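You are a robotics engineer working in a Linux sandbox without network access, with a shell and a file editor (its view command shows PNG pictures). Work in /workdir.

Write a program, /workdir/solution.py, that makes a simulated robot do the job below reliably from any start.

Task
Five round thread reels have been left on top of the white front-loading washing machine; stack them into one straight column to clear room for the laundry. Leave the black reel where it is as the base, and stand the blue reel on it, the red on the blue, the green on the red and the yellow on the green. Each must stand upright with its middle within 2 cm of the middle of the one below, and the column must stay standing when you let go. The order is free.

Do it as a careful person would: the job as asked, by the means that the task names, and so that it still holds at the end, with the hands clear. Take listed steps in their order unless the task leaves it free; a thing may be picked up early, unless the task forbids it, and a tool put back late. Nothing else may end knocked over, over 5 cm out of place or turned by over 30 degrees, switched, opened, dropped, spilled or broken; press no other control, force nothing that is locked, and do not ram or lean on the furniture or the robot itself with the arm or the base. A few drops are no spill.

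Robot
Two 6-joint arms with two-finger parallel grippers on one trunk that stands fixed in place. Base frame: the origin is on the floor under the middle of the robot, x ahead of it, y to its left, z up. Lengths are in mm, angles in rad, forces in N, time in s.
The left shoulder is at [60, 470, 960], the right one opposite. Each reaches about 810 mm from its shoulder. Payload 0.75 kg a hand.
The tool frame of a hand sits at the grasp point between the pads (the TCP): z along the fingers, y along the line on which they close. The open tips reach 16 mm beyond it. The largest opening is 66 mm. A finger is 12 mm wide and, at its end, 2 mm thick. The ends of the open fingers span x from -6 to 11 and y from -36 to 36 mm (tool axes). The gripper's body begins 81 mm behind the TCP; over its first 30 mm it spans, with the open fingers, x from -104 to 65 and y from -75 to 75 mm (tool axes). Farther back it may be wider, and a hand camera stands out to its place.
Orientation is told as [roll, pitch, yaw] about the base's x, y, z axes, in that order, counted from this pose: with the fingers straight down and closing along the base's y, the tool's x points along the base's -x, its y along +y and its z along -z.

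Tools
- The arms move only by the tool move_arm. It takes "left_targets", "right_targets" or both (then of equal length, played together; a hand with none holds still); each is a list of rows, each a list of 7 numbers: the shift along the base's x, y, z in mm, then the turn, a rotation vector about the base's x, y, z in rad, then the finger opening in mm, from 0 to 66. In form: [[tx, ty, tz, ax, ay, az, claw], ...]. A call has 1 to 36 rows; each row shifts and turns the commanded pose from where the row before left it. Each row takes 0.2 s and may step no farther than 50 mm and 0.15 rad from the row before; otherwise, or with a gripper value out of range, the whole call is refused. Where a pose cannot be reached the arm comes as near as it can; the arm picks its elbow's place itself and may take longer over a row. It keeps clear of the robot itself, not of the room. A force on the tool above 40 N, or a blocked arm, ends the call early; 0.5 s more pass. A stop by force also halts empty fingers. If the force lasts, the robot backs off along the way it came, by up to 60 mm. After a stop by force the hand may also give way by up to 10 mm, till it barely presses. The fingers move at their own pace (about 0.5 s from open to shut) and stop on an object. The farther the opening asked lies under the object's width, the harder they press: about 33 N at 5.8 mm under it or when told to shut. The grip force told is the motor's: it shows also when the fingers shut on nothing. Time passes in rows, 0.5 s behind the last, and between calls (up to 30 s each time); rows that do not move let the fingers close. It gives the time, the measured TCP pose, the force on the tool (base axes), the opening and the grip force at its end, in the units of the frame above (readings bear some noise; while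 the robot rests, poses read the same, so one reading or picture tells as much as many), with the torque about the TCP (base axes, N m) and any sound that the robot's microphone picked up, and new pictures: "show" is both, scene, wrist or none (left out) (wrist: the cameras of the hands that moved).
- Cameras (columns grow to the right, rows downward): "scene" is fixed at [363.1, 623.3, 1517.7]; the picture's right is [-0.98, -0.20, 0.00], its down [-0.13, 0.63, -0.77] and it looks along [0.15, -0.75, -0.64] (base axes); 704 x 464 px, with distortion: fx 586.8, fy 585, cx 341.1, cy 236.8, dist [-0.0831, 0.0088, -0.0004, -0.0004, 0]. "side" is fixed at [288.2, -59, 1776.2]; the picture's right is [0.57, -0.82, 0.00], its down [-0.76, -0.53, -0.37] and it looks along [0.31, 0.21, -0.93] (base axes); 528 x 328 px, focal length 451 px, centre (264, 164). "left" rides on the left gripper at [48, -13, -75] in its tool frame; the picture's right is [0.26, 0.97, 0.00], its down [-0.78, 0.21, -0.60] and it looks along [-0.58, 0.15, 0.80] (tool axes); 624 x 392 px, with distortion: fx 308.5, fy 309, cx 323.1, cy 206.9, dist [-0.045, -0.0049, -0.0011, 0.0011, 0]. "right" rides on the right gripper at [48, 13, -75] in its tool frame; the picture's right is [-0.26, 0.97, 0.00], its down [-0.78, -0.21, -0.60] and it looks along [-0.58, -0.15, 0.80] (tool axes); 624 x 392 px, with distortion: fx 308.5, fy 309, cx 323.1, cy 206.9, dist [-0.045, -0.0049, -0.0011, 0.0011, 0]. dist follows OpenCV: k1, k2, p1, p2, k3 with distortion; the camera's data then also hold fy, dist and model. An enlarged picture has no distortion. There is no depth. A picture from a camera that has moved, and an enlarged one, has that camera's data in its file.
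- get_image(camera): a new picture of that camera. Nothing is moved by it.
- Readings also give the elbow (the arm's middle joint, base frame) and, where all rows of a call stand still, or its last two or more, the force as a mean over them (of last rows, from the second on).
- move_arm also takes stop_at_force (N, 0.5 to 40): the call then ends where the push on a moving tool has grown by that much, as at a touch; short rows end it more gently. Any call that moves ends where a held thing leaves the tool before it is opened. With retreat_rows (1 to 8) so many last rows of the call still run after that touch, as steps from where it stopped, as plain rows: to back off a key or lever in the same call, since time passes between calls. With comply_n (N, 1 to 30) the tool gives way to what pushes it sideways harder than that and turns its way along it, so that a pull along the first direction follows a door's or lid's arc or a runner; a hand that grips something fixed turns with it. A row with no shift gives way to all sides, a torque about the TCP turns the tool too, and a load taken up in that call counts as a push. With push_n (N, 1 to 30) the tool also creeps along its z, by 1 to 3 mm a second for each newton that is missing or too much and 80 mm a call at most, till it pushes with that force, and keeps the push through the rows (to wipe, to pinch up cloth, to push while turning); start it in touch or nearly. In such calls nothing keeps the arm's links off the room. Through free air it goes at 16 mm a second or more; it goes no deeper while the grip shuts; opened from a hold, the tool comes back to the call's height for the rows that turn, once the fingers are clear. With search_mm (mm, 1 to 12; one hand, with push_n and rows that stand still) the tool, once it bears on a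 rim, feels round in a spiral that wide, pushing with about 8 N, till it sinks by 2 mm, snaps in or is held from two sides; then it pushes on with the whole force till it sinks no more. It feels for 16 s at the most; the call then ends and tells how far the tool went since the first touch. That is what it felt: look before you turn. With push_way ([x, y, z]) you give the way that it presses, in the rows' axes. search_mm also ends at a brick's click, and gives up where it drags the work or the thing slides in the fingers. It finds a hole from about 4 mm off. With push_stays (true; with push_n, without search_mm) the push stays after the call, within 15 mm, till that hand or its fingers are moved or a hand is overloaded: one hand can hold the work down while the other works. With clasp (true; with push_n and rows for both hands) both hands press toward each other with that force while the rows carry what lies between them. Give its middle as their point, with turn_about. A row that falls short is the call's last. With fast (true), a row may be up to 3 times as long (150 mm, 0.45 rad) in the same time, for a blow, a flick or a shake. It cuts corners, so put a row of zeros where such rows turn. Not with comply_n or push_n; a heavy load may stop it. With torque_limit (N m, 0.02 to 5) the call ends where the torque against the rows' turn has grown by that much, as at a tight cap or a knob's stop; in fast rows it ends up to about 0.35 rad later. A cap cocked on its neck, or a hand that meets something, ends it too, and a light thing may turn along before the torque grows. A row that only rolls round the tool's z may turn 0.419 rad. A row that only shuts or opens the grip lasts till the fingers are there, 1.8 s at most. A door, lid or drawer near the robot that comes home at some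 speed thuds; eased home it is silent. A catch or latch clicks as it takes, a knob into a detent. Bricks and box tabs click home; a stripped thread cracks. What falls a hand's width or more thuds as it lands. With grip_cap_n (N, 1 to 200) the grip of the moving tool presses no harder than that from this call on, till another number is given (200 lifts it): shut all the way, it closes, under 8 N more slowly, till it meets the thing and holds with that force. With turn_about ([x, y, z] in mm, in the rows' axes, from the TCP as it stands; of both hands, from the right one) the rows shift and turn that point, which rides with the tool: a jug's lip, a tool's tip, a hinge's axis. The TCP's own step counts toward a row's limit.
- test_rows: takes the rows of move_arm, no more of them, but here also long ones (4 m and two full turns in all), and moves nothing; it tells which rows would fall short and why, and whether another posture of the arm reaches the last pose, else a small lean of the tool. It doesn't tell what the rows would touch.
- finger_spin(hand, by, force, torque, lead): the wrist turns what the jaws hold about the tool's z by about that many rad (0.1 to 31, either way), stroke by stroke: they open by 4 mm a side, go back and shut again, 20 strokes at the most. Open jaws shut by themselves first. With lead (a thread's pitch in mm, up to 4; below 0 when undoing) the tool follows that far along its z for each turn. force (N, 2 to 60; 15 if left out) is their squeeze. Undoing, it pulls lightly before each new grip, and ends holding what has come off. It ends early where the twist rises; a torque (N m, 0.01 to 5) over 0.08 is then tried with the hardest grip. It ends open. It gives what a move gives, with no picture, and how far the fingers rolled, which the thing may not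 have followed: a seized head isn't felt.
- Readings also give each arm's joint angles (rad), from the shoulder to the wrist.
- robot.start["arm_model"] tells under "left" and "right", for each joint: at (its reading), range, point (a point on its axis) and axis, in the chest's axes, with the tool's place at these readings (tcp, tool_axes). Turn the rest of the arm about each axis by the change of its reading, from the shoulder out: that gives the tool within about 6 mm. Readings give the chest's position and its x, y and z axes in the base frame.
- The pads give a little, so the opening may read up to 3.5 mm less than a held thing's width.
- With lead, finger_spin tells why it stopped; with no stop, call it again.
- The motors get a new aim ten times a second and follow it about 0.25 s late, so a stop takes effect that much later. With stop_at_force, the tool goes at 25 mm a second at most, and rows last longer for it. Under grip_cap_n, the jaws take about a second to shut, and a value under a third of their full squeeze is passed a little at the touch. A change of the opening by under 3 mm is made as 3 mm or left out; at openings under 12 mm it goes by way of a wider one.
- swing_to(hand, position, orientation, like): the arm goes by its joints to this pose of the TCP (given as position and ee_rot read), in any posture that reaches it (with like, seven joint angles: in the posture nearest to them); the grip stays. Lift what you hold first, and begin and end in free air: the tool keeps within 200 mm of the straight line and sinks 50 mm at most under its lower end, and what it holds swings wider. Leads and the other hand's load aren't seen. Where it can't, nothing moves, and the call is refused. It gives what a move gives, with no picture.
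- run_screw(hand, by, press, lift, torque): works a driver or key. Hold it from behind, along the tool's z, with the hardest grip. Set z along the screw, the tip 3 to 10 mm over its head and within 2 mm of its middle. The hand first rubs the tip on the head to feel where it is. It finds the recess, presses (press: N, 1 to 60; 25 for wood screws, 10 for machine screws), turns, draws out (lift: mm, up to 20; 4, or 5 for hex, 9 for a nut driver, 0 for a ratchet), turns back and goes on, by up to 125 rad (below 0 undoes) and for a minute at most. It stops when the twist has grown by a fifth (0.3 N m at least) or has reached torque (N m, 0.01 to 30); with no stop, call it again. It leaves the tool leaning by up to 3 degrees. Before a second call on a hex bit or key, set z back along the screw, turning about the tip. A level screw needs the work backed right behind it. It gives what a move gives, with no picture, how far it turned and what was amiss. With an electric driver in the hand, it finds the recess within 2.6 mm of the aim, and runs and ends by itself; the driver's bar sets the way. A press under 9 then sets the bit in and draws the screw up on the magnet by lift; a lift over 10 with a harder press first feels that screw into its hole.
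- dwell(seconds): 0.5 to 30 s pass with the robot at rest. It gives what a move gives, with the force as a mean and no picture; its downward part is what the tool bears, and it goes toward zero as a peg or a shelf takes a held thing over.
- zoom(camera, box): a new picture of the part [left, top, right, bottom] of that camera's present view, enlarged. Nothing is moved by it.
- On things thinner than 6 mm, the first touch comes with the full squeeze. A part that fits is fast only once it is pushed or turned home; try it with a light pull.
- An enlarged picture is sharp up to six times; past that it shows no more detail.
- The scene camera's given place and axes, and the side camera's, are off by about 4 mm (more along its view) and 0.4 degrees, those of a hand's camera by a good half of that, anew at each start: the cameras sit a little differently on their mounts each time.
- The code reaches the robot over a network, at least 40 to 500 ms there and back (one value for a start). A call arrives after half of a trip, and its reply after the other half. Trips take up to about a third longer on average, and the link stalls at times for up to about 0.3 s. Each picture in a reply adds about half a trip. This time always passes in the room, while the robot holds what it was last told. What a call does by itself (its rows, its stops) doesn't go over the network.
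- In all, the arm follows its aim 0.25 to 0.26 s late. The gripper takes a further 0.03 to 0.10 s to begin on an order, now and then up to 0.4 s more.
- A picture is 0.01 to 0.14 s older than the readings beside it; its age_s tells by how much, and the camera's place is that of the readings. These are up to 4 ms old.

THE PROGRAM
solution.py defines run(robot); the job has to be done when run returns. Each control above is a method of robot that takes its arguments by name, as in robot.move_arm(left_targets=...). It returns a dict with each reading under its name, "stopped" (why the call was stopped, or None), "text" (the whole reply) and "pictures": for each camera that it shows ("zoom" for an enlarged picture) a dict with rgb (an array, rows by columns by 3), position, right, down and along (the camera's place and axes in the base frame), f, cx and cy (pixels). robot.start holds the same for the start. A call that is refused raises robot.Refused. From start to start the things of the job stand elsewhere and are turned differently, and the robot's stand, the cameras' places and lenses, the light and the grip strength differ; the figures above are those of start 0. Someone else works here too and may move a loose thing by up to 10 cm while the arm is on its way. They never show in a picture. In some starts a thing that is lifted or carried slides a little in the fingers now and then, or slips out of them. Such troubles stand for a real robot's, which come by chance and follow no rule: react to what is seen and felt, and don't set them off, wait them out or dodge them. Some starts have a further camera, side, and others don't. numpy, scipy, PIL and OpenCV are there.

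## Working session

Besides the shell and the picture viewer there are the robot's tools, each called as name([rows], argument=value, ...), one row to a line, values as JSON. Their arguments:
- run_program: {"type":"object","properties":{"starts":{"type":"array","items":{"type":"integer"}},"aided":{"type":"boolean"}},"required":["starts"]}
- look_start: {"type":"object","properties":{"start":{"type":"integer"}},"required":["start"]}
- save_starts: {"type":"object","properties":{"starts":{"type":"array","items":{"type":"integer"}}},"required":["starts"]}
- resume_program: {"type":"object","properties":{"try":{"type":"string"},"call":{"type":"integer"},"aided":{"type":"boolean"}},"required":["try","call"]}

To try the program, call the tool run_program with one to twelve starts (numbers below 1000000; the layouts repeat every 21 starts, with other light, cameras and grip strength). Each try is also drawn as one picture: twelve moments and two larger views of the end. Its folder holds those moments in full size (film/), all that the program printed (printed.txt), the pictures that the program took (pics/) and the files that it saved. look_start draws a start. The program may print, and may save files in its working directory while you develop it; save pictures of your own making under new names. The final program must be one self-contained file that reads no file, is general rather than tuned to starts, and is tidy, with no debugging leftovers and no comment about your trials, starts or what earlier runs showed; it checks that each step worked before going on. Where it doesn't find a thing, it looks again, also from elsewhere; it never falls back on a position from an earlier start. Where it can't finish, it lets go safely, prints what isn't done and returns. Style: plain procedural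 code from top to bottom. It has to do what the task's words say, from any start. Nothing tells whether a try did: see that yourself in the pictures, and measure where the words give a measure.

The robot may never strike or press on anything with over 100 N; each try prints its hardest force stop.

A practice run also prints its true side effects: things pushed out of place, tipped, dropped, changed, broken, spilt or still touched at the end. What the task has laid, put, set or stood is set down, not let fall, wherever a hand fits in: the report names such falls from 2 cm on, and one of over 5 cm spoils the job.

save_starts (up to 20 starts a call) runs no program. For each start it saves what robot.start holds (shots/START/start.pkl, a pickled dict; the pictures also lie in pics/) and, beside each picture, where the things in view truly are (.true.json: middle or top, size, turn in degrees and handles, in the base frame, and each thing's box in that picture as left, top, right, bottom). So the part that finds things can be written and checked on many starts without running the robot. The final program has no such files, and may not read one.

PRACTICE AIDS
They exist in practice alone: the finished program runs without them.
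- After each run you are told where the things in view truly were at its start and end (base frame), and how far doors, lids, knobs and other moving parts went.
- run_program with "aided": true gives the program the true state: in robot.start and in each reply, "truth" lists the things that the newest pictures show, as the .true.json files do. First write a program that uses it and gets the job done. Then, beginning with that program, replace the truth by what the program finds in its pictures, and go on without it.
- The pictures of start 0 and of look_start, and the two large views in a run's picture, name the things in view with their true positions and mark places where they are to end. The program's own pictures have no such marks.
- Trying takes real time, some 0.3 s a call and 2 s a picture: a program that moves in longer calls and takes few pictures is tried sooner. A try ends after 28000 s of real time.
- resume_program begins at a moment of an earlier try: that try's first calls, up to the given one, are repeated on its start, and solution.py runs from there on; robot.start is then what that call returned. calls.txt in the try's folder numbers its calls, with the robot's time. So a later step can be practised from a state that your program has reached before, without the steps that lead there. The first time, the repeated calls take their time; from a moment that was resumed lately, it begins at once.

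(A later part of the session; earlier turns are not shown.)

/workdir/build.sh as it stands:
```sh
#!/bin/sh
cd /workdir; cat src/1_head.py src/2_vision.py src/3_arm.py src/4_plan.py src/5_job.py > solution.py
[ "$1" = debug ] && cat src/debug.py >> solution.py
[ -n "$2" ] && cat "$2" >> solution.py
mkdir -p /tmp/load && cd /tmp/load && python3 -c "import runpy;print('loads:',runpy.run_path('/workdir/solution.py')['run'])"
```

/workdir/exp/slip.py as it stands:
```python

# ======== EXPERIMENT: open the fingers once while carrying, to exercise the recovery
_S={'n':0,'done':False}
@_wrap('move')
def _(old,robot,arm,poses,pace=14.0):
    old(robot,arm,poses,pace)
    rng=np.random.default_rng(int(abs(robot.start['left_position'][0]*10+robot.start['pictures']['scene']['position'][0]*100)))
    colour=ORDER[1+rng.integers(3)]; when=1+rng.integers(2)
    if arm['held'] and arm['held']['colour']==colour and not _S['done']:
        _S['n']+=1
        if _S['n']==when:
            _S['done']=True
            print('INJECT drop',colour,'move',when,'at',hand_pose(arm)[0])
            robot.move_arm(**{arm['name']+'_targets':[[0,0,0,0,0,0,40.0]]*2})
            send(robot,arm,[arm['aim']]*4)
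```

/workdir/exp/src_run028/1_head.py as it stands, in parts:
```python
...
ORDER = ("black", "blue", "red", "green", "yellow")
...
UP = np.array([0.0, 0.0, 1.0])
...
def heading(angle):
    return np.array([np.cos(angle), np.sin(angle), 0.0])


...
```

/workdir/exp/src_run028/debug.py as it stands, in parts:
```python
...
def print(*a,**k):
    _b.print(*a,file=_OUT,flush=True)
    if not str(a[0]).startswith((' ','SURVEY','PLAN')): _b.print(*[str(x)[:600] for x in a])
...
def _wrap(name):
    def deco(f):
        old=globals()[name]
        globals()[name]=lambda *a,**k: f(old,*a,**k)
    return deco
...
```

run_program(starts=[0,3,4,5,8,9])

```text
start 0: the program ran to its end; ended at 545 s after 308 calls; force stops 0; side effects: none; picture: runs/030_start0/film.png
truly, at the start (base frame, mm): thread reel middle [516.0, 212.0, 877.0], turned -73.0 degrees; thread reel middle [589.0, 24.0, 877.0], turned -98.0 degrees; thread reel middle [528.0, -104.0, 877.0], turned 92.0 degrees; thread reel middle [637.0, 216.0, 877.0], turned 111.0 degrees; thread reel middle [655.0, -143.0, 877.0], turned -61.0 degrees; cork middle [480.0, -168.0, 865.0], turned -90.0 degrees; washing machine soap drawer middle [463.0, 155.0, 770.0], slid to 0.0 (shut 0.0, open 200.0); washing machine program dial middle [372.0, -25.0, 776.0], turned to 0.0 degrees (shut 0.0, open 315.0); washing machine power button middle [380.0, -180.0, 760.0], slid to -0.0 (shut 0.0, open 2.0); washing machine start button middle [380.0, -285.0, 760.0], slid to -0.0 (shut 0.0, open 2.0)
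truly, at the end (base frame, mm): thread reel middle [588.0, 24.0, 932.0], turned -56.0 degrees; thread reel middle [589.0, 24.0, 877.0], turned -98.0 degrees; thread reel middle [587.0, 22.0, 987.0], turned 144.0 degrees; thread reel middle [589.0, 23.0, 1042.0], turned 116.0 degrees; thread reel middle [593.0, 21.0, 1097.0], turned -29.0 degrees; cork middle [480.0, -168.0, 865.0], turned -90.0 degrees; washing machine soap drawer middle [463.0, 155.0, 770.0], slid to 0.0 (shut 0.0, open 200.0); washing machine program dial middle [372.0, -25.0, 776.0], turned to 0.0 degrees (shut 0.0, open 315.0); washing machine power button middle [380.0, -180.0, 760.0], slid to -0.0 (shut 0.0, open 2.0); washing machine start button middle [380.0, -285.0, 760.0], slid to -0.0 (shut 0.0, open 2.0)
truly, parts that move: washing machine soap drawer slides from 0 (shut) to 200 (open) mm: 0 at the start, 0 to 0 on the way, 0 at the end; washing machine program dial turns from 0 (shut) to 315 (open) degrees: 0 at the start, 0 to 0 on the way, 0 at the end; washing machine power button slides from 0 (shut) to 2 (open) mm: -0 at the start, -0 to -0 on the way, -0 at the end; washing machine start button slides from 0 (shut) to 2 (open) mm: -0 at the start, -0 to -0 on the way, -0 at the end; spin dryer lid turns from 0 (shut) to 92 (open) degrees: -0 at the start, -0 to -0 on the way, -0 at the end; spin dryer lock lever turns from 0 (shut) to 60 (open) degrees: -0 at the start, -0 to -0 on the way, -0 at the end; washing machine door turns from 0 (shut) to 130 (open) degrees: 0 at the start, 0 to 0 on the way, 0 at the end
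INJECT drop red move 2 at [ 434.5   36.6 1039.2]
!!! call 90 t 164.0 None ['heard: thud']
the red reel slipped out of the fingers
done: the five reels stand in one column

start 3: the program ran to its end; ended at 406 s after 263 calls; force stops 0; side effects: none; picture: runs/030_start3/film.png
truly, at the start (base frame, mm): thread reel middle [471.0, 112.0, 877.0], turned 169.0 degrees; thread reel middle [548.0, 38.0, 877.0], turned -142.0 degrees; thread reel middle [467.0, -200.0, 877.0], turned -2.0 degrees; thread reel middle [599.0, 99.0, 877.0], turned -86.0 degrees; thread reel middle [601.0, -202.0, 877.0], turned 107.0 degrees; cork middle [421.0, -250.0, 865.0], turned -90.0 degrees; washing machine program dial middle [372.0, -25.0, 776.0], turned to 0.0 degrees (shut 0.0, open 315.0); washing machine power button middle [380.0, -180.0, 760.0], slid to -0.0 (shut 0.0, open 2.0); washing machine soap drawer middle [463.0, 155.0, 770.0], slid to 0.0 (shut 0.0, open 200.0); washing machine start button middle [380.0, -285.0, 760.0], slid to -0.0 (shut 0.0, open 2.0)
truly, at the end (base frame, mm): thread reel middle [549.0, 37.0, 932.0], turned -166.0 degrees; thread reel middle [548.0, 38.0, 877.0], turned -142.0 degrees; thread reel middle [549.0, 37.0, 987.0], turned 7.0 degrees; thread reel middle [550.0, 35.0, 1042.0], turned -63.0 degrees; thread reel middle [550.0, 34.0, 1097.0], turned 117.0 degrees; cork middle [421.0, -250.0, 865.0], turned -90.0 degrees; washing machine program dial middle [372.0, -25.0, 776.0], turned to 0.0 degrees (shut 0.0, open 315.0); washing machine soap drawer middle [463.0, 155.0, 770.0], slid to 0.0 (shut 0.0, open 200.0); washing machine power button middle [380.0, -180.0, 760.0], slid to -0.0 (shut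 0.0, open 2.0); washing machine start button middle [380.0, -285.0, 760.0], slid to -0.0 (shut 0.0, open 2.0)
truly, parts that move: washing machine program dial turns from 0 (shut) to 315 (open) degrees: 0 at the start, 0 to 0 on the way, 0 at the end; washing machine power button slides from 0 (shut) to 2 (open) mm: -0 at the start, -0 to -0 on the way, -0 at the end; washing machine soap drawer slides from 0 (shut) to 200 (open) mm: 0 at the start, 0 to 0 on the way, 0 at the end; washing machine start button slides from 0 (shut) to 2 (open) mm: -0 at the start, -0 to -0 on the way, -0 at the end; spin dryer lid turns from 0 (shut) to 92 (open) degrees: -0 at the start, -0 to -0 on the way, -0 at the end; spin dryer power switch turns from 0 (shut) to 60 (open) degrees: -0 at the start, -0 to -0 on the way, -0 at the end
INJECT drop blue move 1 at [460.4 160.9 972.3]
the blue reel slipped out of the fingers
done: the five reels stand in one column

start 4: the program ran to its end; ended at 492 s after 267 calls; force stops 0; side effects: reel13 tipped; picture: runs/030_start4/film.png
truly, at the start (base frame, mm): thread reel middle [487.0, 111.0, 877.0], turned 65.0 degrees; thread reel middle [542.0, 34.0, 877.0], turned -104.0 degrees; thread reel middle [483.0, -156.0, 877.0], turned 44.0 degrees; thread reel middle [590.0, 139.0, 877.0], turned -75.0 degrees; thread reel middle [604.0, -168.0, 877.0], turned -24.0 degrees; cork middle [415.0, -250.0, 865.0], turned -90.0 degrees; washing machine program dial middle [372.0, -25.0, 776.0], turned to 0.0 degrees (shut 0.0, open 315.0); washing machine power button middle [380.0, -180.0, 760.0], slid to -0.0 (shut 0.0, open 2.0); washing machine start button middle [380.0, -285.0, 760.0], slid to -0.0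 (shut 0.0, open 2.0); washing machine soap drawer middle [463.0, 155.0, 770.0], slid to 0.0 (shut 0.0, open 200.0)
truly, at the end (base frame, mm): thread reel middle [541.0, 36.0, 932.0], turned 62.0 degrees; thread reel middle [542.0, 34.0, 877.0], turned -104.0 degrees; thread reel middle [543.0, 39.0, 987.0], turned 95.0 degrees; thread reel middle [544.0, 37.0, 1042.0], turned 144.0 degrees; thread reel middle [544.0, 37.0, 1097.0], turned 15.0 degrees; cork middle [415.0, -250.0, 865.0], turned -90.0 degrees; washing machine program dial middle [372.0, -25.0, 776.0], turned to 0.0 degrees (shut 0.0, open 315.0); washing machine power button middle [380.0, -180.0, 760.0], slid to -0.0 (shut 0.0, open 2.0); washing machine start button middle [380.0, -285.0, 760.0], slid to -0.0 (shut 0.0, open 2.0); washing machine soap drawer middle [463.0, 155.0, 770.0], slid to 0.0 (shut 0.0, open 200.0)
truly, parts that move: washing machine program dial turns from 0 (shut) to 315 (open) degrees: 0 at the start, 0 to 0 on the way, 0 at the end; washing machine power button slides from 0 (shut) to 2 (open) mm: -0 at the start, -0 to -0 on the way, -0 at the end; washing machine start button slides from 0 (shut) to 2 (open) mm: -0 at the start, -0 to -0 on the way, -0 at the end; washing machine soap drawer slides from 0 (shut) to 200 (open) mm: 0 at the start, 0 to 0 on the way, 0 at the end; spin dryer lid turns from 0 (shut) to 92 (open) degrees: -0 at the start, -0 to -0 on the way, -0 at the end; washing machine door turns from 0 (shut) to 130 (open) degrees: 0 at the start, 0 to 0 on the way, 0 at the end
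INJECT drop green move 2 at [ 390.9   44.  1097.4]
!!! call 147 t 249.5 None ['heard: thud']
the green reel slipped out of the fingers
done: the five reels stand in one column

start 5: the program ran to its end; ended at 532 s after 293 calls; force stops 0; side effects: none; picture: runs/030_start5/film.png
truly, at the start (base frame, mm): thread reel middle [467.0, 46.0, 877.0], turned -15.0 degrees; thread reel middle [523.0, -99.0, 877.0], turned -30.0 degrees; thread reel middle [470.0, -159.0, 877.0], turned -35.0 degrees; thread reel middle [592.0, 16.0, 877.0], turned 3.0 degrees; thread reel middle [588.0, -192.0, 877.0], turned 179.0 degrees; cork middle [422.0, -300.0, 865.0], turned -90.0 degrees; washing machine program dial middle [372.0, -75.0, 776.0], turned to 0.0 degrees (shut 0.0, open 315.0); washing machine power button middle [380.0, -230.0, 760.0], slid to -0.0 (shut 0.0, open 2.0); washing machine soap drawer middle [463.0, 105.0, 770.0], slid to 0.0 (shut 0.0, open 200.0); washing machine start button middle [380.0, -335.0, 760.0], slid to -0.0 (shut 0.0, open 2.0)
truly, at the end (base frame, mm): thread reel middle [521.0, -99.0, 932.0], turned -34.0 degrees; thread reel middle [523.0, -99.0, 877.0], turned -30.0 degrees; thread reel middle [522.0, -99.0, 987.0], turned -4.0 degrees; thread reel middle [521.0, -99.0, 1042.0], turned -4.0 degrees; thread reel middle [523.0, -98.0, 1097.0], turned 166.0 degrees; cork middle [422.0, -300.0, 865.0], turned -90.0 degrees; washing machine program dial middle [372.0, -75.0, 776.0], turned to 0.0 degrees (shut 0.0, open 315.0); washing machine power button middle [380.0, -230.0, 760.0], slid to -0.0 (shut 0.0, open 2.0); washing machine soap drawer middle [463.0, 105.0, 770.0], slid to 0.0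 (shut 0.0, open 200.0); washing machine start button middle [380.0, -335.0, 760.0], slid to -0.0 (shut 0.0, open 2.0)
truly, parts that move: washing machine program dial turns from 0 (shut) to 315 (open) degrees: 0 at the start, 0 to 0 on the way, 0 at the end; washing machine power button slides from 0 (shut) to 2 (open) mm: -0 at the start, -0 to -0 on the way, -0 at the end; washing machine soap drawer slides from 0 (shut) to 200 (open) mm: 0 at the start, 0 to 0 on the way, 0 at the end; washing machine start button slides from 0 (shut) to 2 (open) mm: -0 at the start, -0 to -0 on the way, -0 at the end; washing machine door turns from 0 (shut) to 130 (open) degrees: 0 at the start, 0 to 0 on the way, 0 at the end
INJECT drop blue move 1 at [460.3  -1.6 953. ]
the blue reel slipped out of the fingers
done: the five reels stand in one column

start 8: the program ran to its end; ended at 434 s after 267 calls; force stops 0; side effects: none; picture: runs/030_start8/film.png
truly, at the start (base frame, mm): thread reel middle [534.0, 62.0, 877.0], turned 19.0 degrees; thread reel middle [588.0, -42.0, 877.0], turned -33.0 degrees; thread reel middle [514.0, -190.0, 877.0], turned -31.0 degrees; thread reel middle [648.0, 38.0, 877.0], turned -106.0 degrees; thread reel middle [638.0, -202.0, 877.0], turned -81.0 degrees; washing machine program dial middle [372.0, -25.0, 776.0], turned to 0.0 degrees (shut 0.0, open 315.0); washing machine power button middle [380.0, -180.0, 760.0], slid to -0.0 (shut 0.0, open 2.0); cork middle [480.0, -293.0, 865.0], turned -90.0 degrees; washing machine start button middle [380.0, -285.0, 760.0], slid to -0.0 (shut 0.0, open 2.0)
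truly, at the end (base frame, mm): thread reel middle [585.0, -41.0, 932.0], turned 10.0 degrees; thread reel middle [588.0, -42.0, 877.0], turned -33.0 degrees; thread reel middle [585.0, -41.0, 987.0], turned 18.0 degrees; thread reel middle [586.0, -41.0, 1042.0], turned -92.0 degrees; thread reel middle [591.0, -39.0, 1097.0], turned -46.0 degrees; washing machine program dial middle [372.0, -25.0, 776.0], turned to 0.0 degrees (shut 0.0, open 315.0); washing machine power button middle [380.0, -180.0, 760.0], slid to -0.0 (shut 0.0, open 2.0); cork middle [480.0, -293.0, 865.0], turned -90.0 degrees; washing machine start button middle [380.0, -285.0, 760.0], slid to -0.0 (shut 0.0, open 2.0); spin dryer lid middle [675.0, 570.0, 808.0], turned to -0.0 degrees (shut 0.0, open 92.0)
truly, parts that move: washing machine program dial turns from 0 (shut) to 315 (open) degrees: 0 at the start, 0 to 0 on the way, 0 at the end; washing machine power button slides from 0 (shut) to 2 (open) mm: -0 at the start, -0 to -0 on the way, -0 at the end; washing machine start button slides from 0 (shut) to 2 (open) mm: -0 at the start, -0 to -0 on the way, -0 at the end; spin dryer lid turns from 0 (shut) to 92 (open) degrees: -0 at the start, -0 to -0 on the way, -0 at the end; washing machine soap drawer slides from 0 (shut) to 200 (open) mm: 0 at the start, 0 to 0 on the way, 0 at the end; spin dryer power switch turns from 0 (shut) to 60 (open) degrees: -0 at the start, -0 to -0 on the way, -0 at the end; spin dryer lock lever turns from 0 (shut) to 60 (open) degrees: -0 at the start, -0 to -0 on the way, -0 at the end; extractor shutter lever turns from 0 (shut) to 60 (open) degrees: -0 at the start, -0 to -0 on the way, -0 at the end
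INJECT drop green move 1 at [617.1  86.4 941.5]
the green reel slipped out of the fingers
done: the five reels stand in one column

start 9: the program ran to its end; ended at 504 s after 267 calls; force stops 0; side effects: none; picture: runs/030_start9/film.png
truly, at the start (base frame, mm): thread reel middle [526.0, 75.0, 877.0], turned 10.0 degrees; thread reel middle [586.0, -94.0, 877.0], turned 173.0 degrees; thread reel middle [533.0, -168.0, 877.0], turned 121.0 degrees; thread reel middle [641.0, 104.0, 877.0], turned -147.0 degrees; thread reel middle [656.0, -167.0, 877.0], turned 75.0 degrees; washing machine program dial middle [372.0, -125.0, 776.0], turned to 0.0 degrees (shut 0.0, open 315.0); cork middle [480.0, -296.0, 865.0], turned -90.0 degrees; washing machine power button middle [380.0, -280.0, 760.0], slid to -0.0 (shut 0.0, open 2.0); washing machine soap drawer middle [463.0, 55.0, 770.0], slid to 0.0 (shut 0.0, open 200.0); washing machine start button middle [380.0, -385.0, 760.0], slid to -0.0 (shut 0.0, open 2.0)
truly, at the end (base frame, mm): thread reel middle [584.0, -95.0, 932.0], turned -14.0 degrees; thread reel middle [586.0, -94.0, 877.0], turned 173.0 degrees; thread reel middle [584.0, -95.0, 987.0], turned 152.0 degrees; thread reel middle [583.0, -97.0, 1042.0], turned -152.0 degrees; thread reel middle [583.0, -99.0, 1097.0], turned 62.0 degrees; washing machine program dial middle [372.0, -125.0, 776.0], turned to 0.0 degrees (shut 0.0, open 315.0); cork middle [480.0, -296.0, 865.0], turned -90.0 degrees; washing machine power button middle [380.0, -280.0, 760.0], slid to -0.0 (shut 0.0, open 2.0); washing machine soap drawer middle [463.0, 55.0, 770.0], slid to 0.0 (shut 0.0, open 200.0); washing machine start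 button middle [380.0, -385.0, 760.0], slid to -0.0 (shut 0.0, open 2.0)
truly, parts that move: washing machine program dial turns from 0 (shut) to 315 (open) degrees: 0 at the start, 0 to 0 on the way, 0 at the end; washing machine power button slides from 0 (shut) to 2 (open) mm: -0 at the start, -0 to -0 on the way, -0 at the end; washing machine soap drawer slides from 0 (shut) to 200 (open) mm: 0 at the start, 0 to 0 on the way, 0 at the end; washing machine start button slides from 0 (shut) to 2 (open) mm: -0 at the start, -0 to -0 on the way, -0 at the end; spin dryer lid turns from 0 (shut) to 92 (open) degrees: -0 at the start, -0 to -0 on the way, -0 at the end; spin dryer power switch turns from 0 (shut) to 60 (open) degrees: -0 at the start, -0 to -0 on the way, -0 at the end; extractor shutter lever turns from 0 (shut) to 60 (open) degrees: -0 at the start, -0 to -0 on the way, -0 at the end
INJECT drop green move 2 at [505.8  31.2 950.1]
the green reel slipped out of the fingers
done: the five reels stand in one column
```

```bash
cd /workdir; for d in runs/030_*; do echo "== $d"; grep -A12 INJECT $d/log.txt | grep -E "INJECT|SURVEY|PLAN" | cut -c1-260; done; ls runs/030_start4 runs/030_start4/pics | head -30
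```

```text
== runs/030_start0
INJECT drop red move 2 at [ 434.5   36.6 1039.2]
SURVEY top 853.2 {'black': [588.5, 37.4, 880.7], 'blue': [587.2, 37.5, 935.7], 'red': [441.2, 32.8, 880.7], 'green': [636.9, 227.3, 880.7], 'yellow': [653.2, -127.5, 880.7]} [([477.0, -150.0, 868.0], 18.0)]
PLAN red left pitch 40 swing -20 direct rate 19.4 cpu 0.9
== runs/030_start3
INJECT drop blue move 1 at [460.4 160.9 972.3]
SURVEY top 862.5 {'black': [550.2, 43.4, 890.0], 'blue': [458.5, 157.1, 890.0], 'red': [469.2, -193.9, 890.0], 'green': [601.0, 104.0, 890.0], 'yellow': [602.3, -196.2, 890.0]} [([423.0, -246.0, 877.0], 18.0)]
PLAN blue left pitch 45 swing -30 direct rate 22.2 cpu 0.6
== runs/030_start4
INJECT drop green move 2 at [ 390.9   44.  1097.4]
SURVEY top 850.7 {'black': [540.6, 30.3, 878.2], 'blue': [539.0, 31.8, 933.2], 'red': [541.7, 33.8, 988.2], 'green': [436.4, 80.2, 866.7, 0.79, 0.61, -0.0], 'yellow': [603.2, -170.0, 878.2]} [([411.0, -249.0, 866.0], 18.0)]
PLAN green right pitch 45 swing -18 direct rate 10.1 cpu 0.6
== runs/030_start5
INJECT drop blue move 1 at [460.3  -1.6 953. ]
SURVEY top 847.9 {'black': [529.4, -102.7, 875.4], 'blue': [459.1, -4.0, 875.4], 'red': [476.4, -162.0, 875.4], 'green': [598.7, 10.9, 875.4], 'yellow': [593.5, -195.4, 875.4]} [([432.0, -306.0, 863.0], 18.0)]
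PLAN blue right pitch 50 swing 10 direct rate 21.6 cpu 1.1
== runs/030_start8
INJECT drop green move 1 at [617.1  86.4 941.5]
SURVEY top 857.1 {'black': [588.2, -41.2, 884.6], 'blue': [586.4, -40.3, 939.6], 'red': [586.4, -40.5, 994.6], 'yellow': [637.3, -200.4, 884.6], 'green': [614.4, 88.9, 884.6]} [([477.0, -288.0, 872.0], 29.0)]
PLAN green left pitch 30 swing -20 direct rate 13.5 cpu 0.5
== runs/030_start9
INJECT drop green move 2 at [505.8  31.2 950.1]
SURVEY top 856.0 {'black': [579.2, -79.9, 883.5], 'blue': [577.3, -80.2, 938.5], 'red': [578.0, -79.2, 993.5], 'green': [504.3, 33.0, 883.5], 'yellow': [648.5, -151.6, 883.5]} [([474.0, -282.0, 871.0], 18.0)]
PLAN green right pitch 45 swing -20 direct rate 22.7 cpu 0.7
runs/030_start4:
calls.txt
film
film.png
fits0.jpg
fits1.jpg
fits2.jpg
log.npy
log.txt
pics
printed.txt
solution.py

runs/030_start4/pics:
000_left.json
000_left.png
000_right.json
000_right.png
000_scene.json
000_scene.png
000_side.json
000_side.png
003_scene.json
003_scene.png
004_zoom.json
004_zoom.png
005_zoom.json
005_zoom.png
006_zoom.json
006_zoom.png
```

View /workdir/runs/030_start4/film.png

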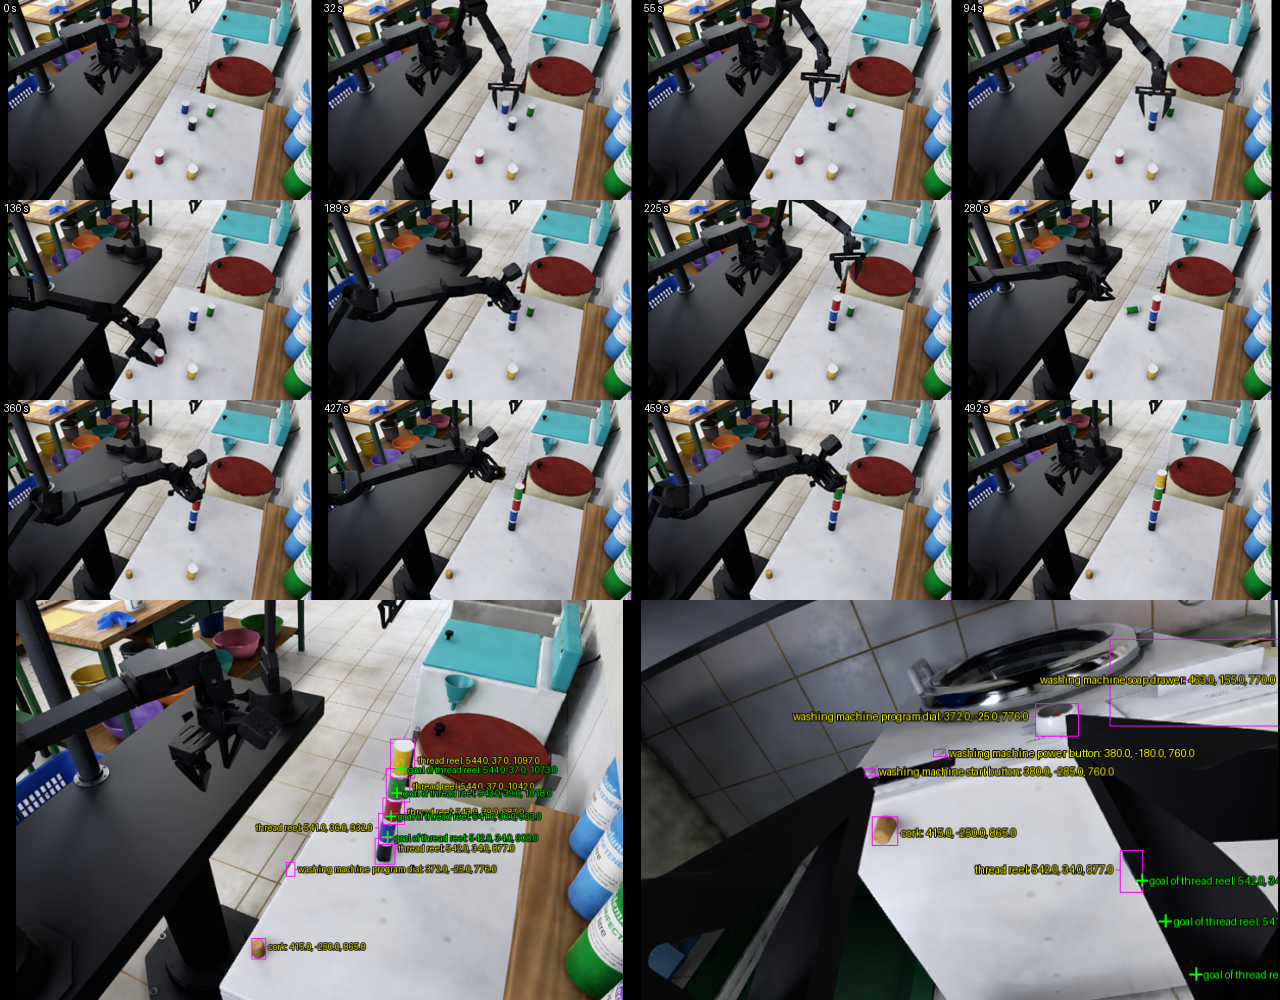

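```bash
cd /workdir; grep -n -E "get_image|zoom" runs/030_start4/calls.txt | sed -n '95,135p' | cut -c1-70 | awk '{printf "%s | ", $0} END {print ""}' | cut -c1-1500; ls runs/030_start4/pics | grep png | awk -F_ '$1>=147 && $1<=200' | tr '\n' ' '; grep -A22 "INJECT" runs/030_start4/log.txt | grep -v move | cut -c1-170
```

```text
195:195 357.7 s get_image | 196:196 358.7 s zoom | 198:198 360.6 s get_image | 204:204 378.2 s get_image | 205:205 378.7 s zoom | 206:206 379.4 s zoom | 207:207 380.1 s zoom | 208:208 380.8 s zoom | 209:209 381.5 s zoom | 211:211 388.1 s get_image | 213:213 390.7 s get_image | 214:214 391.4 s get_image | 216:216 398.9 s get_image | 217:217 399.6 s get_image | 219:219 402.5 s get_image | 222:222 406.7 s get_image | 226:226 414.6 s get_image | 228:228 419.8 s get_image | 230:230 426.4 s get_image | 231:231 427.4 s get_image | 233:233 433.6 s get_image | 234:234 434.6 s get_image | 241:241 451.3 s get_image | 242:242 452.2 s zoom | 244:244 455.4 s get_image | 245:245 456.4 s zoom | 251:251 466.8 s get_image | 252:252 467.8 s zoom | 254:254 470.2 s get_image | 255:255 471.2 s zoom | 257:257 473.4 s get_image | 262:262 488.7 s get_image | 263:263 489.2 s zoom | 264:264 489.9 s zoom | 265:265 490.6 s zoom | 266:266 491.3 s zoom | 267:267 492.0 s zoom | 
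147_zoom.png 149_left.png 152_left.png 153_scene.png 155_left.png 156_scene.png 158_left.png 160_left.png 165_left.png 172_scene.png 173_zoom.png 174_zoom.png 175_zoom.png 176_zoom.png 177_zoom.png 181_right.png 183_right.png 184_scene.png 186_right.png 187_scene.png 189_right.png 192_right.png 198_right.png !!! call 147 t 249.5 None ['heard: thud']
the green reel slipped out of the fingers
SURVEY top 850.7 {'black': [540.6, 30.3, 878.2], 'blue': [539.0, 31.8, 933.2], 'red': [541.7, 33.8, 988.2], 'green': [436.4, 80.2, 866.7, 0.79, 0.61, -0.0], 'yellow': [60
PLAN green right pitch 45 swing -18 direct rate 10.1 cpu 0.6
   reg green 45 True #76 q0.90 v1.00 dshift [ 5.1 -6.9  3.6] shift [  7.8 -15.    4.1] tilt [ 1.   4.3 -1.4]
   reg green 14 True #77 q0.82 v1.00 dshift [0.4 0.2 0.3] shift [  8.2 -14.7   4.4] tilt [ 0.9  4.5 -1.5]
   reg green 12 True #78 q0.82 v1.00 dshift [-1.8 -0.1 -1.3] shift [  6.4 -14.9   3.1] tilt [ 1.   4.3 -1.8]
   reg green 8 True #79 q0.77 v1.00 dshift [-0.5  0.6 -2.2] shift [  5.9 -14.3   0.8] tilt [ 1.3  4.  -1.6]
   reg green 6 True #80 q0.86 v1.00 dshift [-0.5  0.8 -2.8] shift [  5.4 -13.5  -2. ] tilt [ 1.4  3.8 -1.7]
   held #81 q0.81 v1.00 [-1.1 -1.5 -0.1] pitch 45.1 roll 0.7 open 30.4
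   place way: rate 10.6 swing 0 lean 3
   held #82 q0.78 v1.00 [-3.1 -1.4  0.6] pitch 46.2 roll 0.7 open 30.2
   reg red 40 True #83 q0.92 v1.00 dshift [-4.6  4.6  1.8] shift [ 0.7 -8.9 -0.2] tilt [ 1.6  3.1 -1.7]
```

```bash
cd /workdir; cat > /tmp/ends.py <<'E'
import cv2,glob,json,numpy as np
d='runs/030_start4/pics/'
fs=sorted(glob.glob(d+'*.png'))
print([f.split('/')[-1] for f in fs if 110<=int(f.split('/')[-1][:3])<=170])
E
python /tmp/ends.py; cat runs/030_start4/calls.txt | sed -n '125,175p' | cut -c1-60 | tr '\n' '|'
```

```text
['113_right.png', '114_scene.png', '116_right.png', '117_scene.png', '126_right.png', '127_zoom.png', '130_right.png', '131_zoom.png', '133_right.png', '134_zoom.png', '136_right.png', '142_scene.png', '143_zoom.png', '144_zoom.png', '145_zoom.png', '146_zoom.png', '147_zoom.png', '149_left.png', '152_left.png', '153_scene.png', '155_left.png', '156_scene.png', '158_left.png', '160_left.png', '165_left.png']
125 211.1 s zoom|126 211.9 s zoom|127 212.6 s zoom|128 213.3 s zoom|129 214.0 s zoom|130 221.6 s move_arm|131 221.9 s get_image|132 223.8 s move_arm|133 224.2 s get_image|134 224.9 s get_image|135 228.4 s move_arm|136 228.8 s get_image|137 229.5 s get_image|138 232.2 s move_arm|139 232.6 s get_image|140 235.0 s move_arm|141 235.3 s get_image|142 237.2 s move_arm|143 238.6 s move_arm|144 242.9 s move_arm|145 243.2 s get_image|146 248.1 s move_arm|147 249.5 s move_arm|148 251.4 s move_arm|149 259.5 s move_arm|150 260.6 s swing_to|151 260.9 s get_image|152 261.4 s zoom|153 262.1 s zoom|154 262.9 s zoom|155 263.7 s zoom|156 264.4 s zoom|157 273.5 s move_arm|158 276.9 s move_arm|159 277.3 s get_image|160 279.4 s move_arm|161 279.7 s get_image|162 280.5 s get_image|163 284.0 s move_arm|164 284.3 s get_image|165 285.1 s get_image|166 290.2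 s move_arm|167 290.6 s get_image|168 294.9 s move_arm|169 297.0 s move_arm|170 297.3 s get_image|171 299.1 s move_arm|172 300.6 s move_arm|173 308.6 s move_arm|174 309.9 s move_arm|175 310.3 s get_image|
```

```bash
cd /workdir; python - <<'E'
import cv2,numpy as np
d='runs/030_start4/pics/'
n=['146_zoom','149_left','155_left','177_zoom','181_right','183_right']
T=[cv2.resize(cv2.imread(d+k+'.png'),(520,340)) for k in n]
for t,k in zip(T,n): cv2.putText(t,k,(4,16),0,0.6,(0,0,255),2)
cv2.imwrite('/tmp/ends.png',np.vstack([np.hstack(T[:3]),np.hstack(T[3:])]))
E
```

```text
(no output)
```

View /tmp/ends.png

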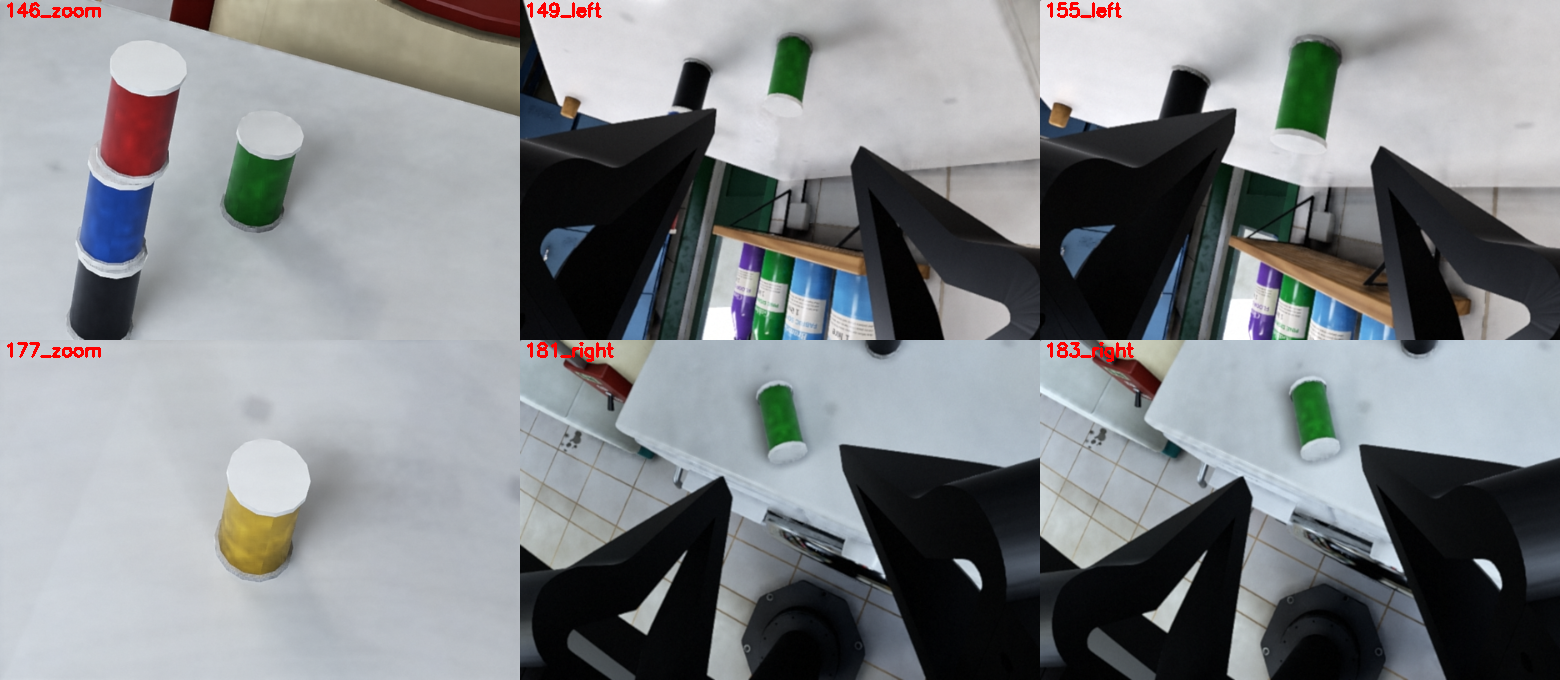

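```bash
cd /workdir
cat > exp/moved.py <<'E'

# ======== EXPERIMENT: no side camera; once, a reel is not where the survey saw it
_M={'done':False}
def _rng(robot): return np.random.default_rng(int(abs(robot.start['left_position'][0]*10+robot.start['pictures']['scene']['position'][0]*100)))
@_wrap('run')
def _(old,robot):
    robot.start['pictures'].pop('side',None); old(robot)
@_wrap('bring_next')
def _(old,robot,room,level):
    rng=_rng(robot); when=1+rng.integers(3); d=rng.choice([25,40,60,90]); a=rng.uniform(0,6.28); base=rng.random()<0.3
    if not _M['done'] and level==(1 if base else when):
        _M['done']=True; c='black' if base else ORDER[level]
        for k in range(20):
            p=room['reels'][c][0]+d*heading(a+k)
            if p[0]<660 and abs(p[1])<230 and all(np.linalg.norm((p-r[0])[:2])>60 for n,r in room['reels'].items() if n!=c): break
        print('INJECT',c,'believed off by',p-room['reels'][c][0])
        room['reels'][c]=(p,UP)
        if base: room['base']=p
    old(robot,room,level)
E
./build.sh debug exp/moved.py
```

```text
loads: <function _wrap.<locals>.deco.<locals>.<lambda> at 0x7f7547745800>
```

run_program(starts=[2,6,10,11,12,16])

```text
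start 2: the program ran to its end; ended at 540 s after 314 calls; force stops 0; side effects: none; picture: runs/031_start2/film.png
truly, at the start (base frame, mm): thread reel middle [521.0, 165.0, 877.0], turned 89.0 degrees; thread reel middle [586.0, 77.0, 877.0], turned -37.0 degrees; thread reel middle [519.0, -65.0, 877.0], turned 66.0 degrees; thread reel middle [650.0, 153.0, 877.0], turned -73.0 degrees; thread reel middle [650.0, -61.0, 877.0], turned -82.0 degrees; cork middle [480.0, -158.0, 865.0], turned -90.0 degrees; washing machine program dial middle [372.0, -75.0, 776.0], turned to 0.0 degrees (shut 0.0, open 315.0); washing machine power button middle [380.0, -230.0, 760.0], slid to -0.0 (shut 0.0, open 2.0); washing machine soap drawer middle [463.0, 105.0, 770.0], slid to 0.0 (shut 0.0, open 200.0)
truly, at the end (base frame, mm): thread reel middle [585.0, 77.0, 932.0], turned 127.0 degrees; thread reel middle [586.0, 77.0, 877.0], turned -37.0 degrees; thread reel middle [583.0, 77.0, 987.0], turned 78.0 degrees; thread reel middle [585.0, 77.0, 1042.0], turned -61.0 degrees; thread reel middle [585.0, 78.0, 1097.0], turned -93.0 degrees; cork middle [480.0, -158.0, 865.0], turned -90.0 degrees; washing machine program dial middle [372.0, -75.0, 776.0], turned to 0.0 degrees (shut 0.0, open 315.0); washing machine power button middle [380.0, -230.0, 760.0], slid to -0.0 (shut 0.0, open 2.0); washing machine soap drawer middle [463.0, 105.0, 770.0], slid to 0.0 (shut 0.0, open 200.0)
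truly, parts that move: washing machine program dial turns from 0 (shut) to 315 (open) degrees: 0 at the start, 0 to 0 on the way, 0 at the end; washing machine power button slides from 0 (shut) to 2 (open) mm: -0 at the start, -0 to -0 on the way, -0 at the end; washing machine soap drawer slides from 0 (shut) to 200 (open) mm: 0 at the start, 0 to 0 on the way, 0 at the end; spin dryer lid turns from 0 (shut) to 92 (open) degrees: -0 at the start, -0 to -0 on the way, -0 at the end; spin dryer lock lever turns from 0 (shut) to 60 (open) degrees: -0 at the start, -0 to -0 on the way, -0 at the end; spin dryer power switch turns from 0 (shut) to 60 (open) degrees: -0 at the start, -0 to -0 on the way, -0 at the end
INJECT red believed off by [-10.   89.4   0. ]
the red reel is not where it was
done: the five reels stand in one column

start 6: the program ran to its end; ended at 499 s after 238 calls; force stops 0; side effects: none; picture: runs/031_start6/film.png
truly, at the start (base frame, mm): thread reel middle [534.0, 39.0, 877.0], turned 175.0 degrees; thread reel middle [605.0, -11.0, 877.0], turned 158.0 degrees; thread reel middle [542.0, -107.0, 877.0], turned -19.0 degrees; thread reel middle [634.0, 63.0, 877.0], turned 102.0 degrees; thread reel middle [640.0, -131.0, 877.0], turned -164.0 degrees; cork middle [480.0, -249.0, 865.0], turned -90.0 degrees; washing machine program dial middle [372.0, -75.0, 776.0], turned to 0.0 degrees (shut 0.0, open 315.0); washing machine power button middle [380.0, -230.0, 760.0], slid to -0.0 (shut 0.0, open 2.0); washing machine start button middle [380.0, -335.0, 760.0], slid to -0.0 (shut 0.0, open 2.0); washing machine soap drawer middle [463.0, 106.0, 770.0], slid to 0.0 (shut 0.0, open 200.0)
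truly, at the end (base frame, mm): thread reel middle [605.0, -9.0, 932.0], turned 179.0 degrees; thread reel middle [605.0, -11.0, 877.0], turned 158.0 degrees; thread reel middle [604.0, -10.0, 987.0], turned -6.0 degrees; thread reel middle [605.0, -12.0, 1042.0], turned 116.0 degrees; thread reel middle [606.0, -11.0, 1097.0], turned -132.0 degrees; cork middle [480.0, -249.0, 865.0], turned -90.0 degrees; washing machine program dial middle [372.0, -75.0, 776.0], turned to 0.0 degrees (shut 0.0, open 315.0); washing machine power button middle [380.0, -230.0, 760.0], slid to -0.0 (shut 0.0, open 2.0); washing machine soap drawer middle [463.0, 106.0, 770.0], slid to 0.0 (shut 0.0, open 200.0); washing machine start button middle [380.0, -335.0, 760.0], slid to -0.0 (shut 0.0, open 2.0)
truly, parts that move: washing machine program dial turns from 0 (shut) to 315 (open) degrees: 0 at the start, 0 to 0 on the way, 0 at the end; washing machine power button slides from 0 (shut) to 2 (open) mm: -0 at the start, -0 to -0 on the way, -0 at the end; washing machine start button slides from 0 (shut) to 2 (open) mm: -0 at the start, -0 to -0 on the way, -0 at the end; washing machine soap drawer slides from 0 (shut) to 200 (open) mm: 0 at the start, 0 to 0 on the way, 0 at the end; spin dryer lid turns from 0 (shut) to 92 (open) degrees: -0 at the start, -0 to -0 on the way, -0 at the end; extractor shutter lever turns from 0 (shut) to 60 (open) degrees: -0 at the start, -0 to -0 on the way, -0 at the end
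INJECT green believed off by [-18.4  57.1   0. ]
the green reel is not where it was
done: the five reels stand in one column

start 10: the program ran to its end; ended at 501 s after 293 calls; force stops 0; side effects: none; picture: runs/031_start10/film.png
truly, at the start (base frame, mm): thread reel middle [546.0, 191.0, 877.0], turned -48.0 degrees; thread reel middle [594.0, 127.0, 877.0], turned -176.0 degrees; thread reel middle [540.0, -106.0, 877.0], turned 47.0 degrees; thread reel middle [649.0, 171.0, 877.0], turned 119.0 degrees; thread reel middle [644.0, -91.0, 877.0], turned 108.0 degrees; cork middle [480.0, -209.0, 865.0], turned -90.0 degrees; washing machine program dial middle [372.0, -25.0, 776.0], turned to 0.0 degrees (shut 0.0, open 315.0); washing machine power button middle [380.0, -180.0, 760.0], slid to -0.0 (shut 0.0, open 2.0); washing machine start button middle [380.0, -285.0, 760.0], slid to -0.0 (shut 0.0, open 2.0); washing machine soap drawer middle [463.0, 155.0, 770.0], slid to 0.0 (shut 0.0, open 200.0)
truly, at the end (base frame, mm): thread reel middle [594.0, 126.0, 932.0], turned -12.0 degrees; thread reel middle [594.0, 127.0, 877.0], turned -176.0 degrees; thread reel middle [595.0, 124.0, 987.0], turned 86.0 degrees; thread reel middle [594.0, 124.0, 1042.0], turned 138.0 degrees; thread reel middle [595.0, 124.0, 1097.0], turned 98.0 degrees; cork middle [480.0, -209.0, 865.0], turned -90.0 degrees; washing machine program dial middle [372.0, -25.0, 776.0], turned to 0.0 degrees (shut 0.0, open 315.0); washing machine power button middle [380.0, -180.0, 760.0], slid to -0.0 (shut 0.0, open 2.0); washing machine start button middle [380.0, -285.0, 760.0], slid to -0.0 (shut 0.0, open 2.0); washing machine soap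 drawer middle [463.0, 155.0, 770.0], slid to 0.0 (shut 0.0, open 200.0)
truly, parts that move: washing machine program dial turns from 0 (shut) to 315 (open) degrees: 0 at the start, 0 to 0 on the way, 0 at the end; washing machine power button slides from 0 (shut) to 2 (open) mm: -0 at the start, -0 to -0 on the way, -0 at the end; washing machine start button slides from 0 (shut) to 2 (open) mm: -0 at the start, -0 to -0 on the way, -0 at the end; washing machine soap drawer slides from 0 (shut) to 200 (open) mm: 0 at the start, 0 to 0 on the way, 0 at the end; spin dryer lid turns from 0 (shut) to 92 (open) degrees: -0 at the start, -0 to -0 on the way, -0 at the end; extractor fan power switch turns from 0 (shut) to 60 (open) degrees: -0 at the start, -0 to -0 on the way, -0 at the end; spin dryer power switch turns from 0 (shut) to 60 (open) degrees: -0 at the start, -0 to -0 on the way, -0 at the end; extractor shutter lever turns from 0 (shut) to 60 (open) degrees: -0 at the start, -0 to -0 on the way, -0 at the end
INJECT green believed off by [-21.4  33.8   0. ]
done: the five reels stand in one column

start 11: the program ran to its end; ended at 662 s after 319 calls; force stops 0; side effects: none; picture: runs/031_start11/film.png
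truly, at the start (base frame, mm): thread reel middle [505.0, 157.0, 877.0], turned -129.0 degrees; thread reel middle [581.0, 66.0, 877.0], turned 16.0 degrees; thread reel middle [521.0, -57.0, 877.0], turned 88.0 degrees; thread reel middle [632.0, 178.0, 877.0], turned 54.0 degrees; thread reel middle [627.0, -48.0, 877.0], turned -12.0 degrees; cork middle [480.0, -175.0, 865.0], turned -90.0 degrees; washing machine program dial middle [372.0, -75.0, 776.0], turned to 0.0 degrees (shut 0.0, open 315.0); washing machine soap drawer middle [463.0, 105.0, 770.0], slid to 0.0 (shut 0.0, open 200.0); washing machine power button middle [380.0, -230.0, 760.0], slid to -0.0 (shut 0.0, open 2.0); washing machine start button middle [380.0, -335.0, 760.0], slid to -0.0 (shut 0.0, open 2.0)
truly, at the end (base frame, mm): thread reel middle [580.0, 64.0, 932.0], turned -104.0 degrees; thread reel middle [581.0, 66.0, 877.0], turned 16.0 degrees; thread reel middle [582.0, 63.0, 987.0], turned 88.0 degrees; thread reel middle [581.0, 61.0, 1042.0], turned 22.0 degrees; thread reel middle [584.0, 59.0, 1097.0], turned 8.0 degrees; cork middle [480.0, -175.0, 865.0], turned -90.0 degrees; washing machine program dial middle [372.0, -75.0, 776.0], turned to 0.0 degrees (shut 0.0, open 315.0); washing machine soap drawer middle [463.0, 105.0, 770.0], slid to 0.0 (shut 0.0, open 200.0); washing machine power button middle [380.0, -230.0, 760.0], slid to -0.0 (shut 0.0, open 2.0); washing machine start button middle [380.0, -335.0, 760.0], slid to -0.0 (shut 0.0, open 2.0)
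truly, parts that move: washing machine program dial turns from 0 (shut) to 315 (open) degrees: 0 at the start, 0 to 0 on the way, 0 at the end; washing machine soap drawer slides from 0 (shut) to 200 (open) mm: 0 at the start, 0 to 0 on the way, 0 at the end; washing machine power button slides from 0 (shut) to 2 (open) mm: -0 at the start, -0 to -0 on the way, -0 at the end; washing machine start button slides from 0 (shut) to 2 (open) mm: -0 at the start, -0 to -0 on the way, -0 at the end; spin dryer lid turns from 0 (shut) to 92 (open) degrees: -0 at the start, -0 to -0 on the way, -0 at the end; spin dryer lock lever turns from 0 (shut) to 60 (open) degrees: -0 at the start, -0 to -0 on the way, -0 at the end; spin dryer power switch turns from 0 (shut) to 60 (open) degrees: -0 at the start, -0 to -0 on the way, -0 at the end
INJECT black believed off by [23.4 -8.8  0. ]
the red reel did not stand by itself
done: the five reels stand in one column

start 12: the program ran to its end; ended at 550 s after 322 calls; force stops 0; side effects: none; picture: runs/031_start12/film.png
truly, at the start (base frame, mm): thread reel middle [524.0, 190.0, 877.0], turned -31.0 degrees; thread reel middle [589.0, 68.0, 877.0], turned -25.0 degrees; thread reel middle [525.0, -157.0, 877.0], turned 20.0 degrees; thread reel middle [647.0, 186.0, 877.0], turned 162.0 degrees; thread reel middle [632.0, -186.0, 877.0], turned -41.0 degrees; cork middle [480.0, -209.0, 865.0], turned -90.0 degrees; washing machine program dial middle [372.0, -75.0, 776.0], turned to 0.0 degrees (shut 0.0, open 315.0); washing machine power button middle [380.0, -230.0, 760.0], slid to -0.0 (shut 0.0, open 2.0); washing machine start button middle [380.0, -335.0, 760.0], slid to -0.0 (shut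 0.0, open 2.0); washing machine soap drawer middle [463.0, 106.0, 770.0], slid to 0.0 (shut 0.0, open 200.0)
truly, at the end (base frame, mm): thread reel middle [589.0, 66.0, 932.0], turned 4.0 degrees; thread reel middle [589.0, 68.0, 877.0], turned -25.0 degrees; thread reel middle [589.0, 64.0, 987.0], turned 50.0 degrees; thread reel middle [591.0, 65.0, 1042.0], turned 172.0 degrees; thread reel middle [591.0, 63.0, 1097.0], turned -35.0 degrees; cork middle [480.0, -209.0, 865.0], turned -90.0 degrees; washing machine program dial middle [372.0, -75.0, 776.0], turned to 0.0 degrees (shut 0.0, open 315.0); washing machine power button middle [380.0, -230.0, 760.0], slid to -0.0 (shut 0.0, open 2.0); washing machine start button middle [380.0, -335.0, 760.0], slid to -0.0 (shut 0.0, open 2.0); washing machine soap drawer middle [463.0, 106.0, 770.0], slid to 0.0 (shut 0.0, open 200.0)
truly, parts that move: washing machine program dial turns from 0 (shut) to 315 (open) degrees: 0 at the start, 0 to 0 on the way, 0 at the end; washing machine power button slides from 0 (shut) to 2 (open) mm: -0 at the start, -0 to -0 on the way, -0 at the end; washing machine start button slides from 0 (shut) to 2 (open) mm: -0 at the start, -0 to -0 on the way, -0 at the end; washing machine soap drawer slides from 0 (shut) to 200 (open) mm: 0 at the start, 0 to 0 on the way, 0 at the end; spin dryer lid turns from 0 (shut) to 92 (open) degrees: -0 at the start, -0 to -0 on the way, -0 at the end; spin dryer lock lever turns from 0 (shut) to 60 (open) degrees: -0 at the start, -0 to -0 on the way, -0 at the end; spin dryer power switch turns from 0 (shut) to 60 (open) degrees: -0 at the start, -0 to -0 on the way, -0 at the end
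INJECT red believed off by [ 19.6 -56.7   0. ]
the yellow reel is not where it was
done: the five reels stand in one column

start 16: the program ran to its end; ended at 418 s after 247 calls; force stops 0; side effects: none; picture: runs/031_start16/film.png
truly, at the start (base frame, mm): thread reel middle [465.0, 26.0, 877.0], turned 149.0 degrees; thread reel middle [551.0, -103.0, 877.0], turned 50.0 degrees; thread reel middle [469.0, -208.0, 877.0], turned -68.0 degrees; thread reel middle [567.0, 60.0, 877.0], turned -90.0 degrees; thread reel middle [575.0, -179.0, 877.0], turned 84.0 degrees; cork middle [397.0, -300.0, 865.0], turned -90.0 degrees; washing machine program dial middle [372.0, -75.0, 776.0], turned to 0.0 degrees (shut 0.0, open 315.0); washing machine power button middle [380.0, -230.0, 760.0], slid to -0.0 (shut 0.0, open 2.0); washing machine soap drawer middle [463.0, 105.0, 770.0], slid to 0.0 (shut 0.0, open 200.0); spin dryer lid middle [675.0, 520.0, 808.0], turned to -0.0 degrees (shut 0.0, open 92.0)
truly, at the end (base frame, mm): thread reel middle [550.0, -102.0, 932.0], turned 135.0 degrees; thread reel middle [551.0, -103.0, 877.0], turned 50.0 degrees; thread reel middle [550.0, -103.0, 987.0], turned -33.0 degrees; thread reel middle [548.0, -104.0, 1042.0], turned -90.0 degrees; thread reel middle [550.0, -103.0, 1097.0], turned 62.0 degrees; cork middle [397.0, -300.0, 865.0], turned -90.0 degrees; washing machine program dial middle [372.0, -75.0, 776.0], turned to 0.0 degrees (shut 0.0, open 315.0); washing machine power button middle [380.0, -230.0, 760.0], slid to -0.0 (shut 0.0, open 2.0); spin dryer lid middle [675.0, 520.0, 808.0], turned to -0.0 degrees (shut 0.0, open 92.0); washing machine soap drawer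 middle [463.0, 105.0, 770.0], slid to 0.0 (shut 0.0, open 200.0)
truly, parts that move: washing machine program dial turns from 0 (shut) to 315 (open) degrees: 0 at the start, 0 to 0 on the way, 0 at the end; washing machine power button slides from 0 (shut) to 2 (open) mm: -0 at the start, -0 to -0 on the way, -0 at the end; washing machine soap drawer slides from 0 (shut) to 200 (open) mm: 0 at the start, 0 to 0 on the way, 0 at the end; spin dryer lid turns from 0 (shut) to 92 (open) degrees: -0 at the start, -0 to -0 on the way, -0 at the end
INJECT black believed off by [51.5 30.8  0. ]
the black reel is not where it was
done: the five reels stand in one column
```

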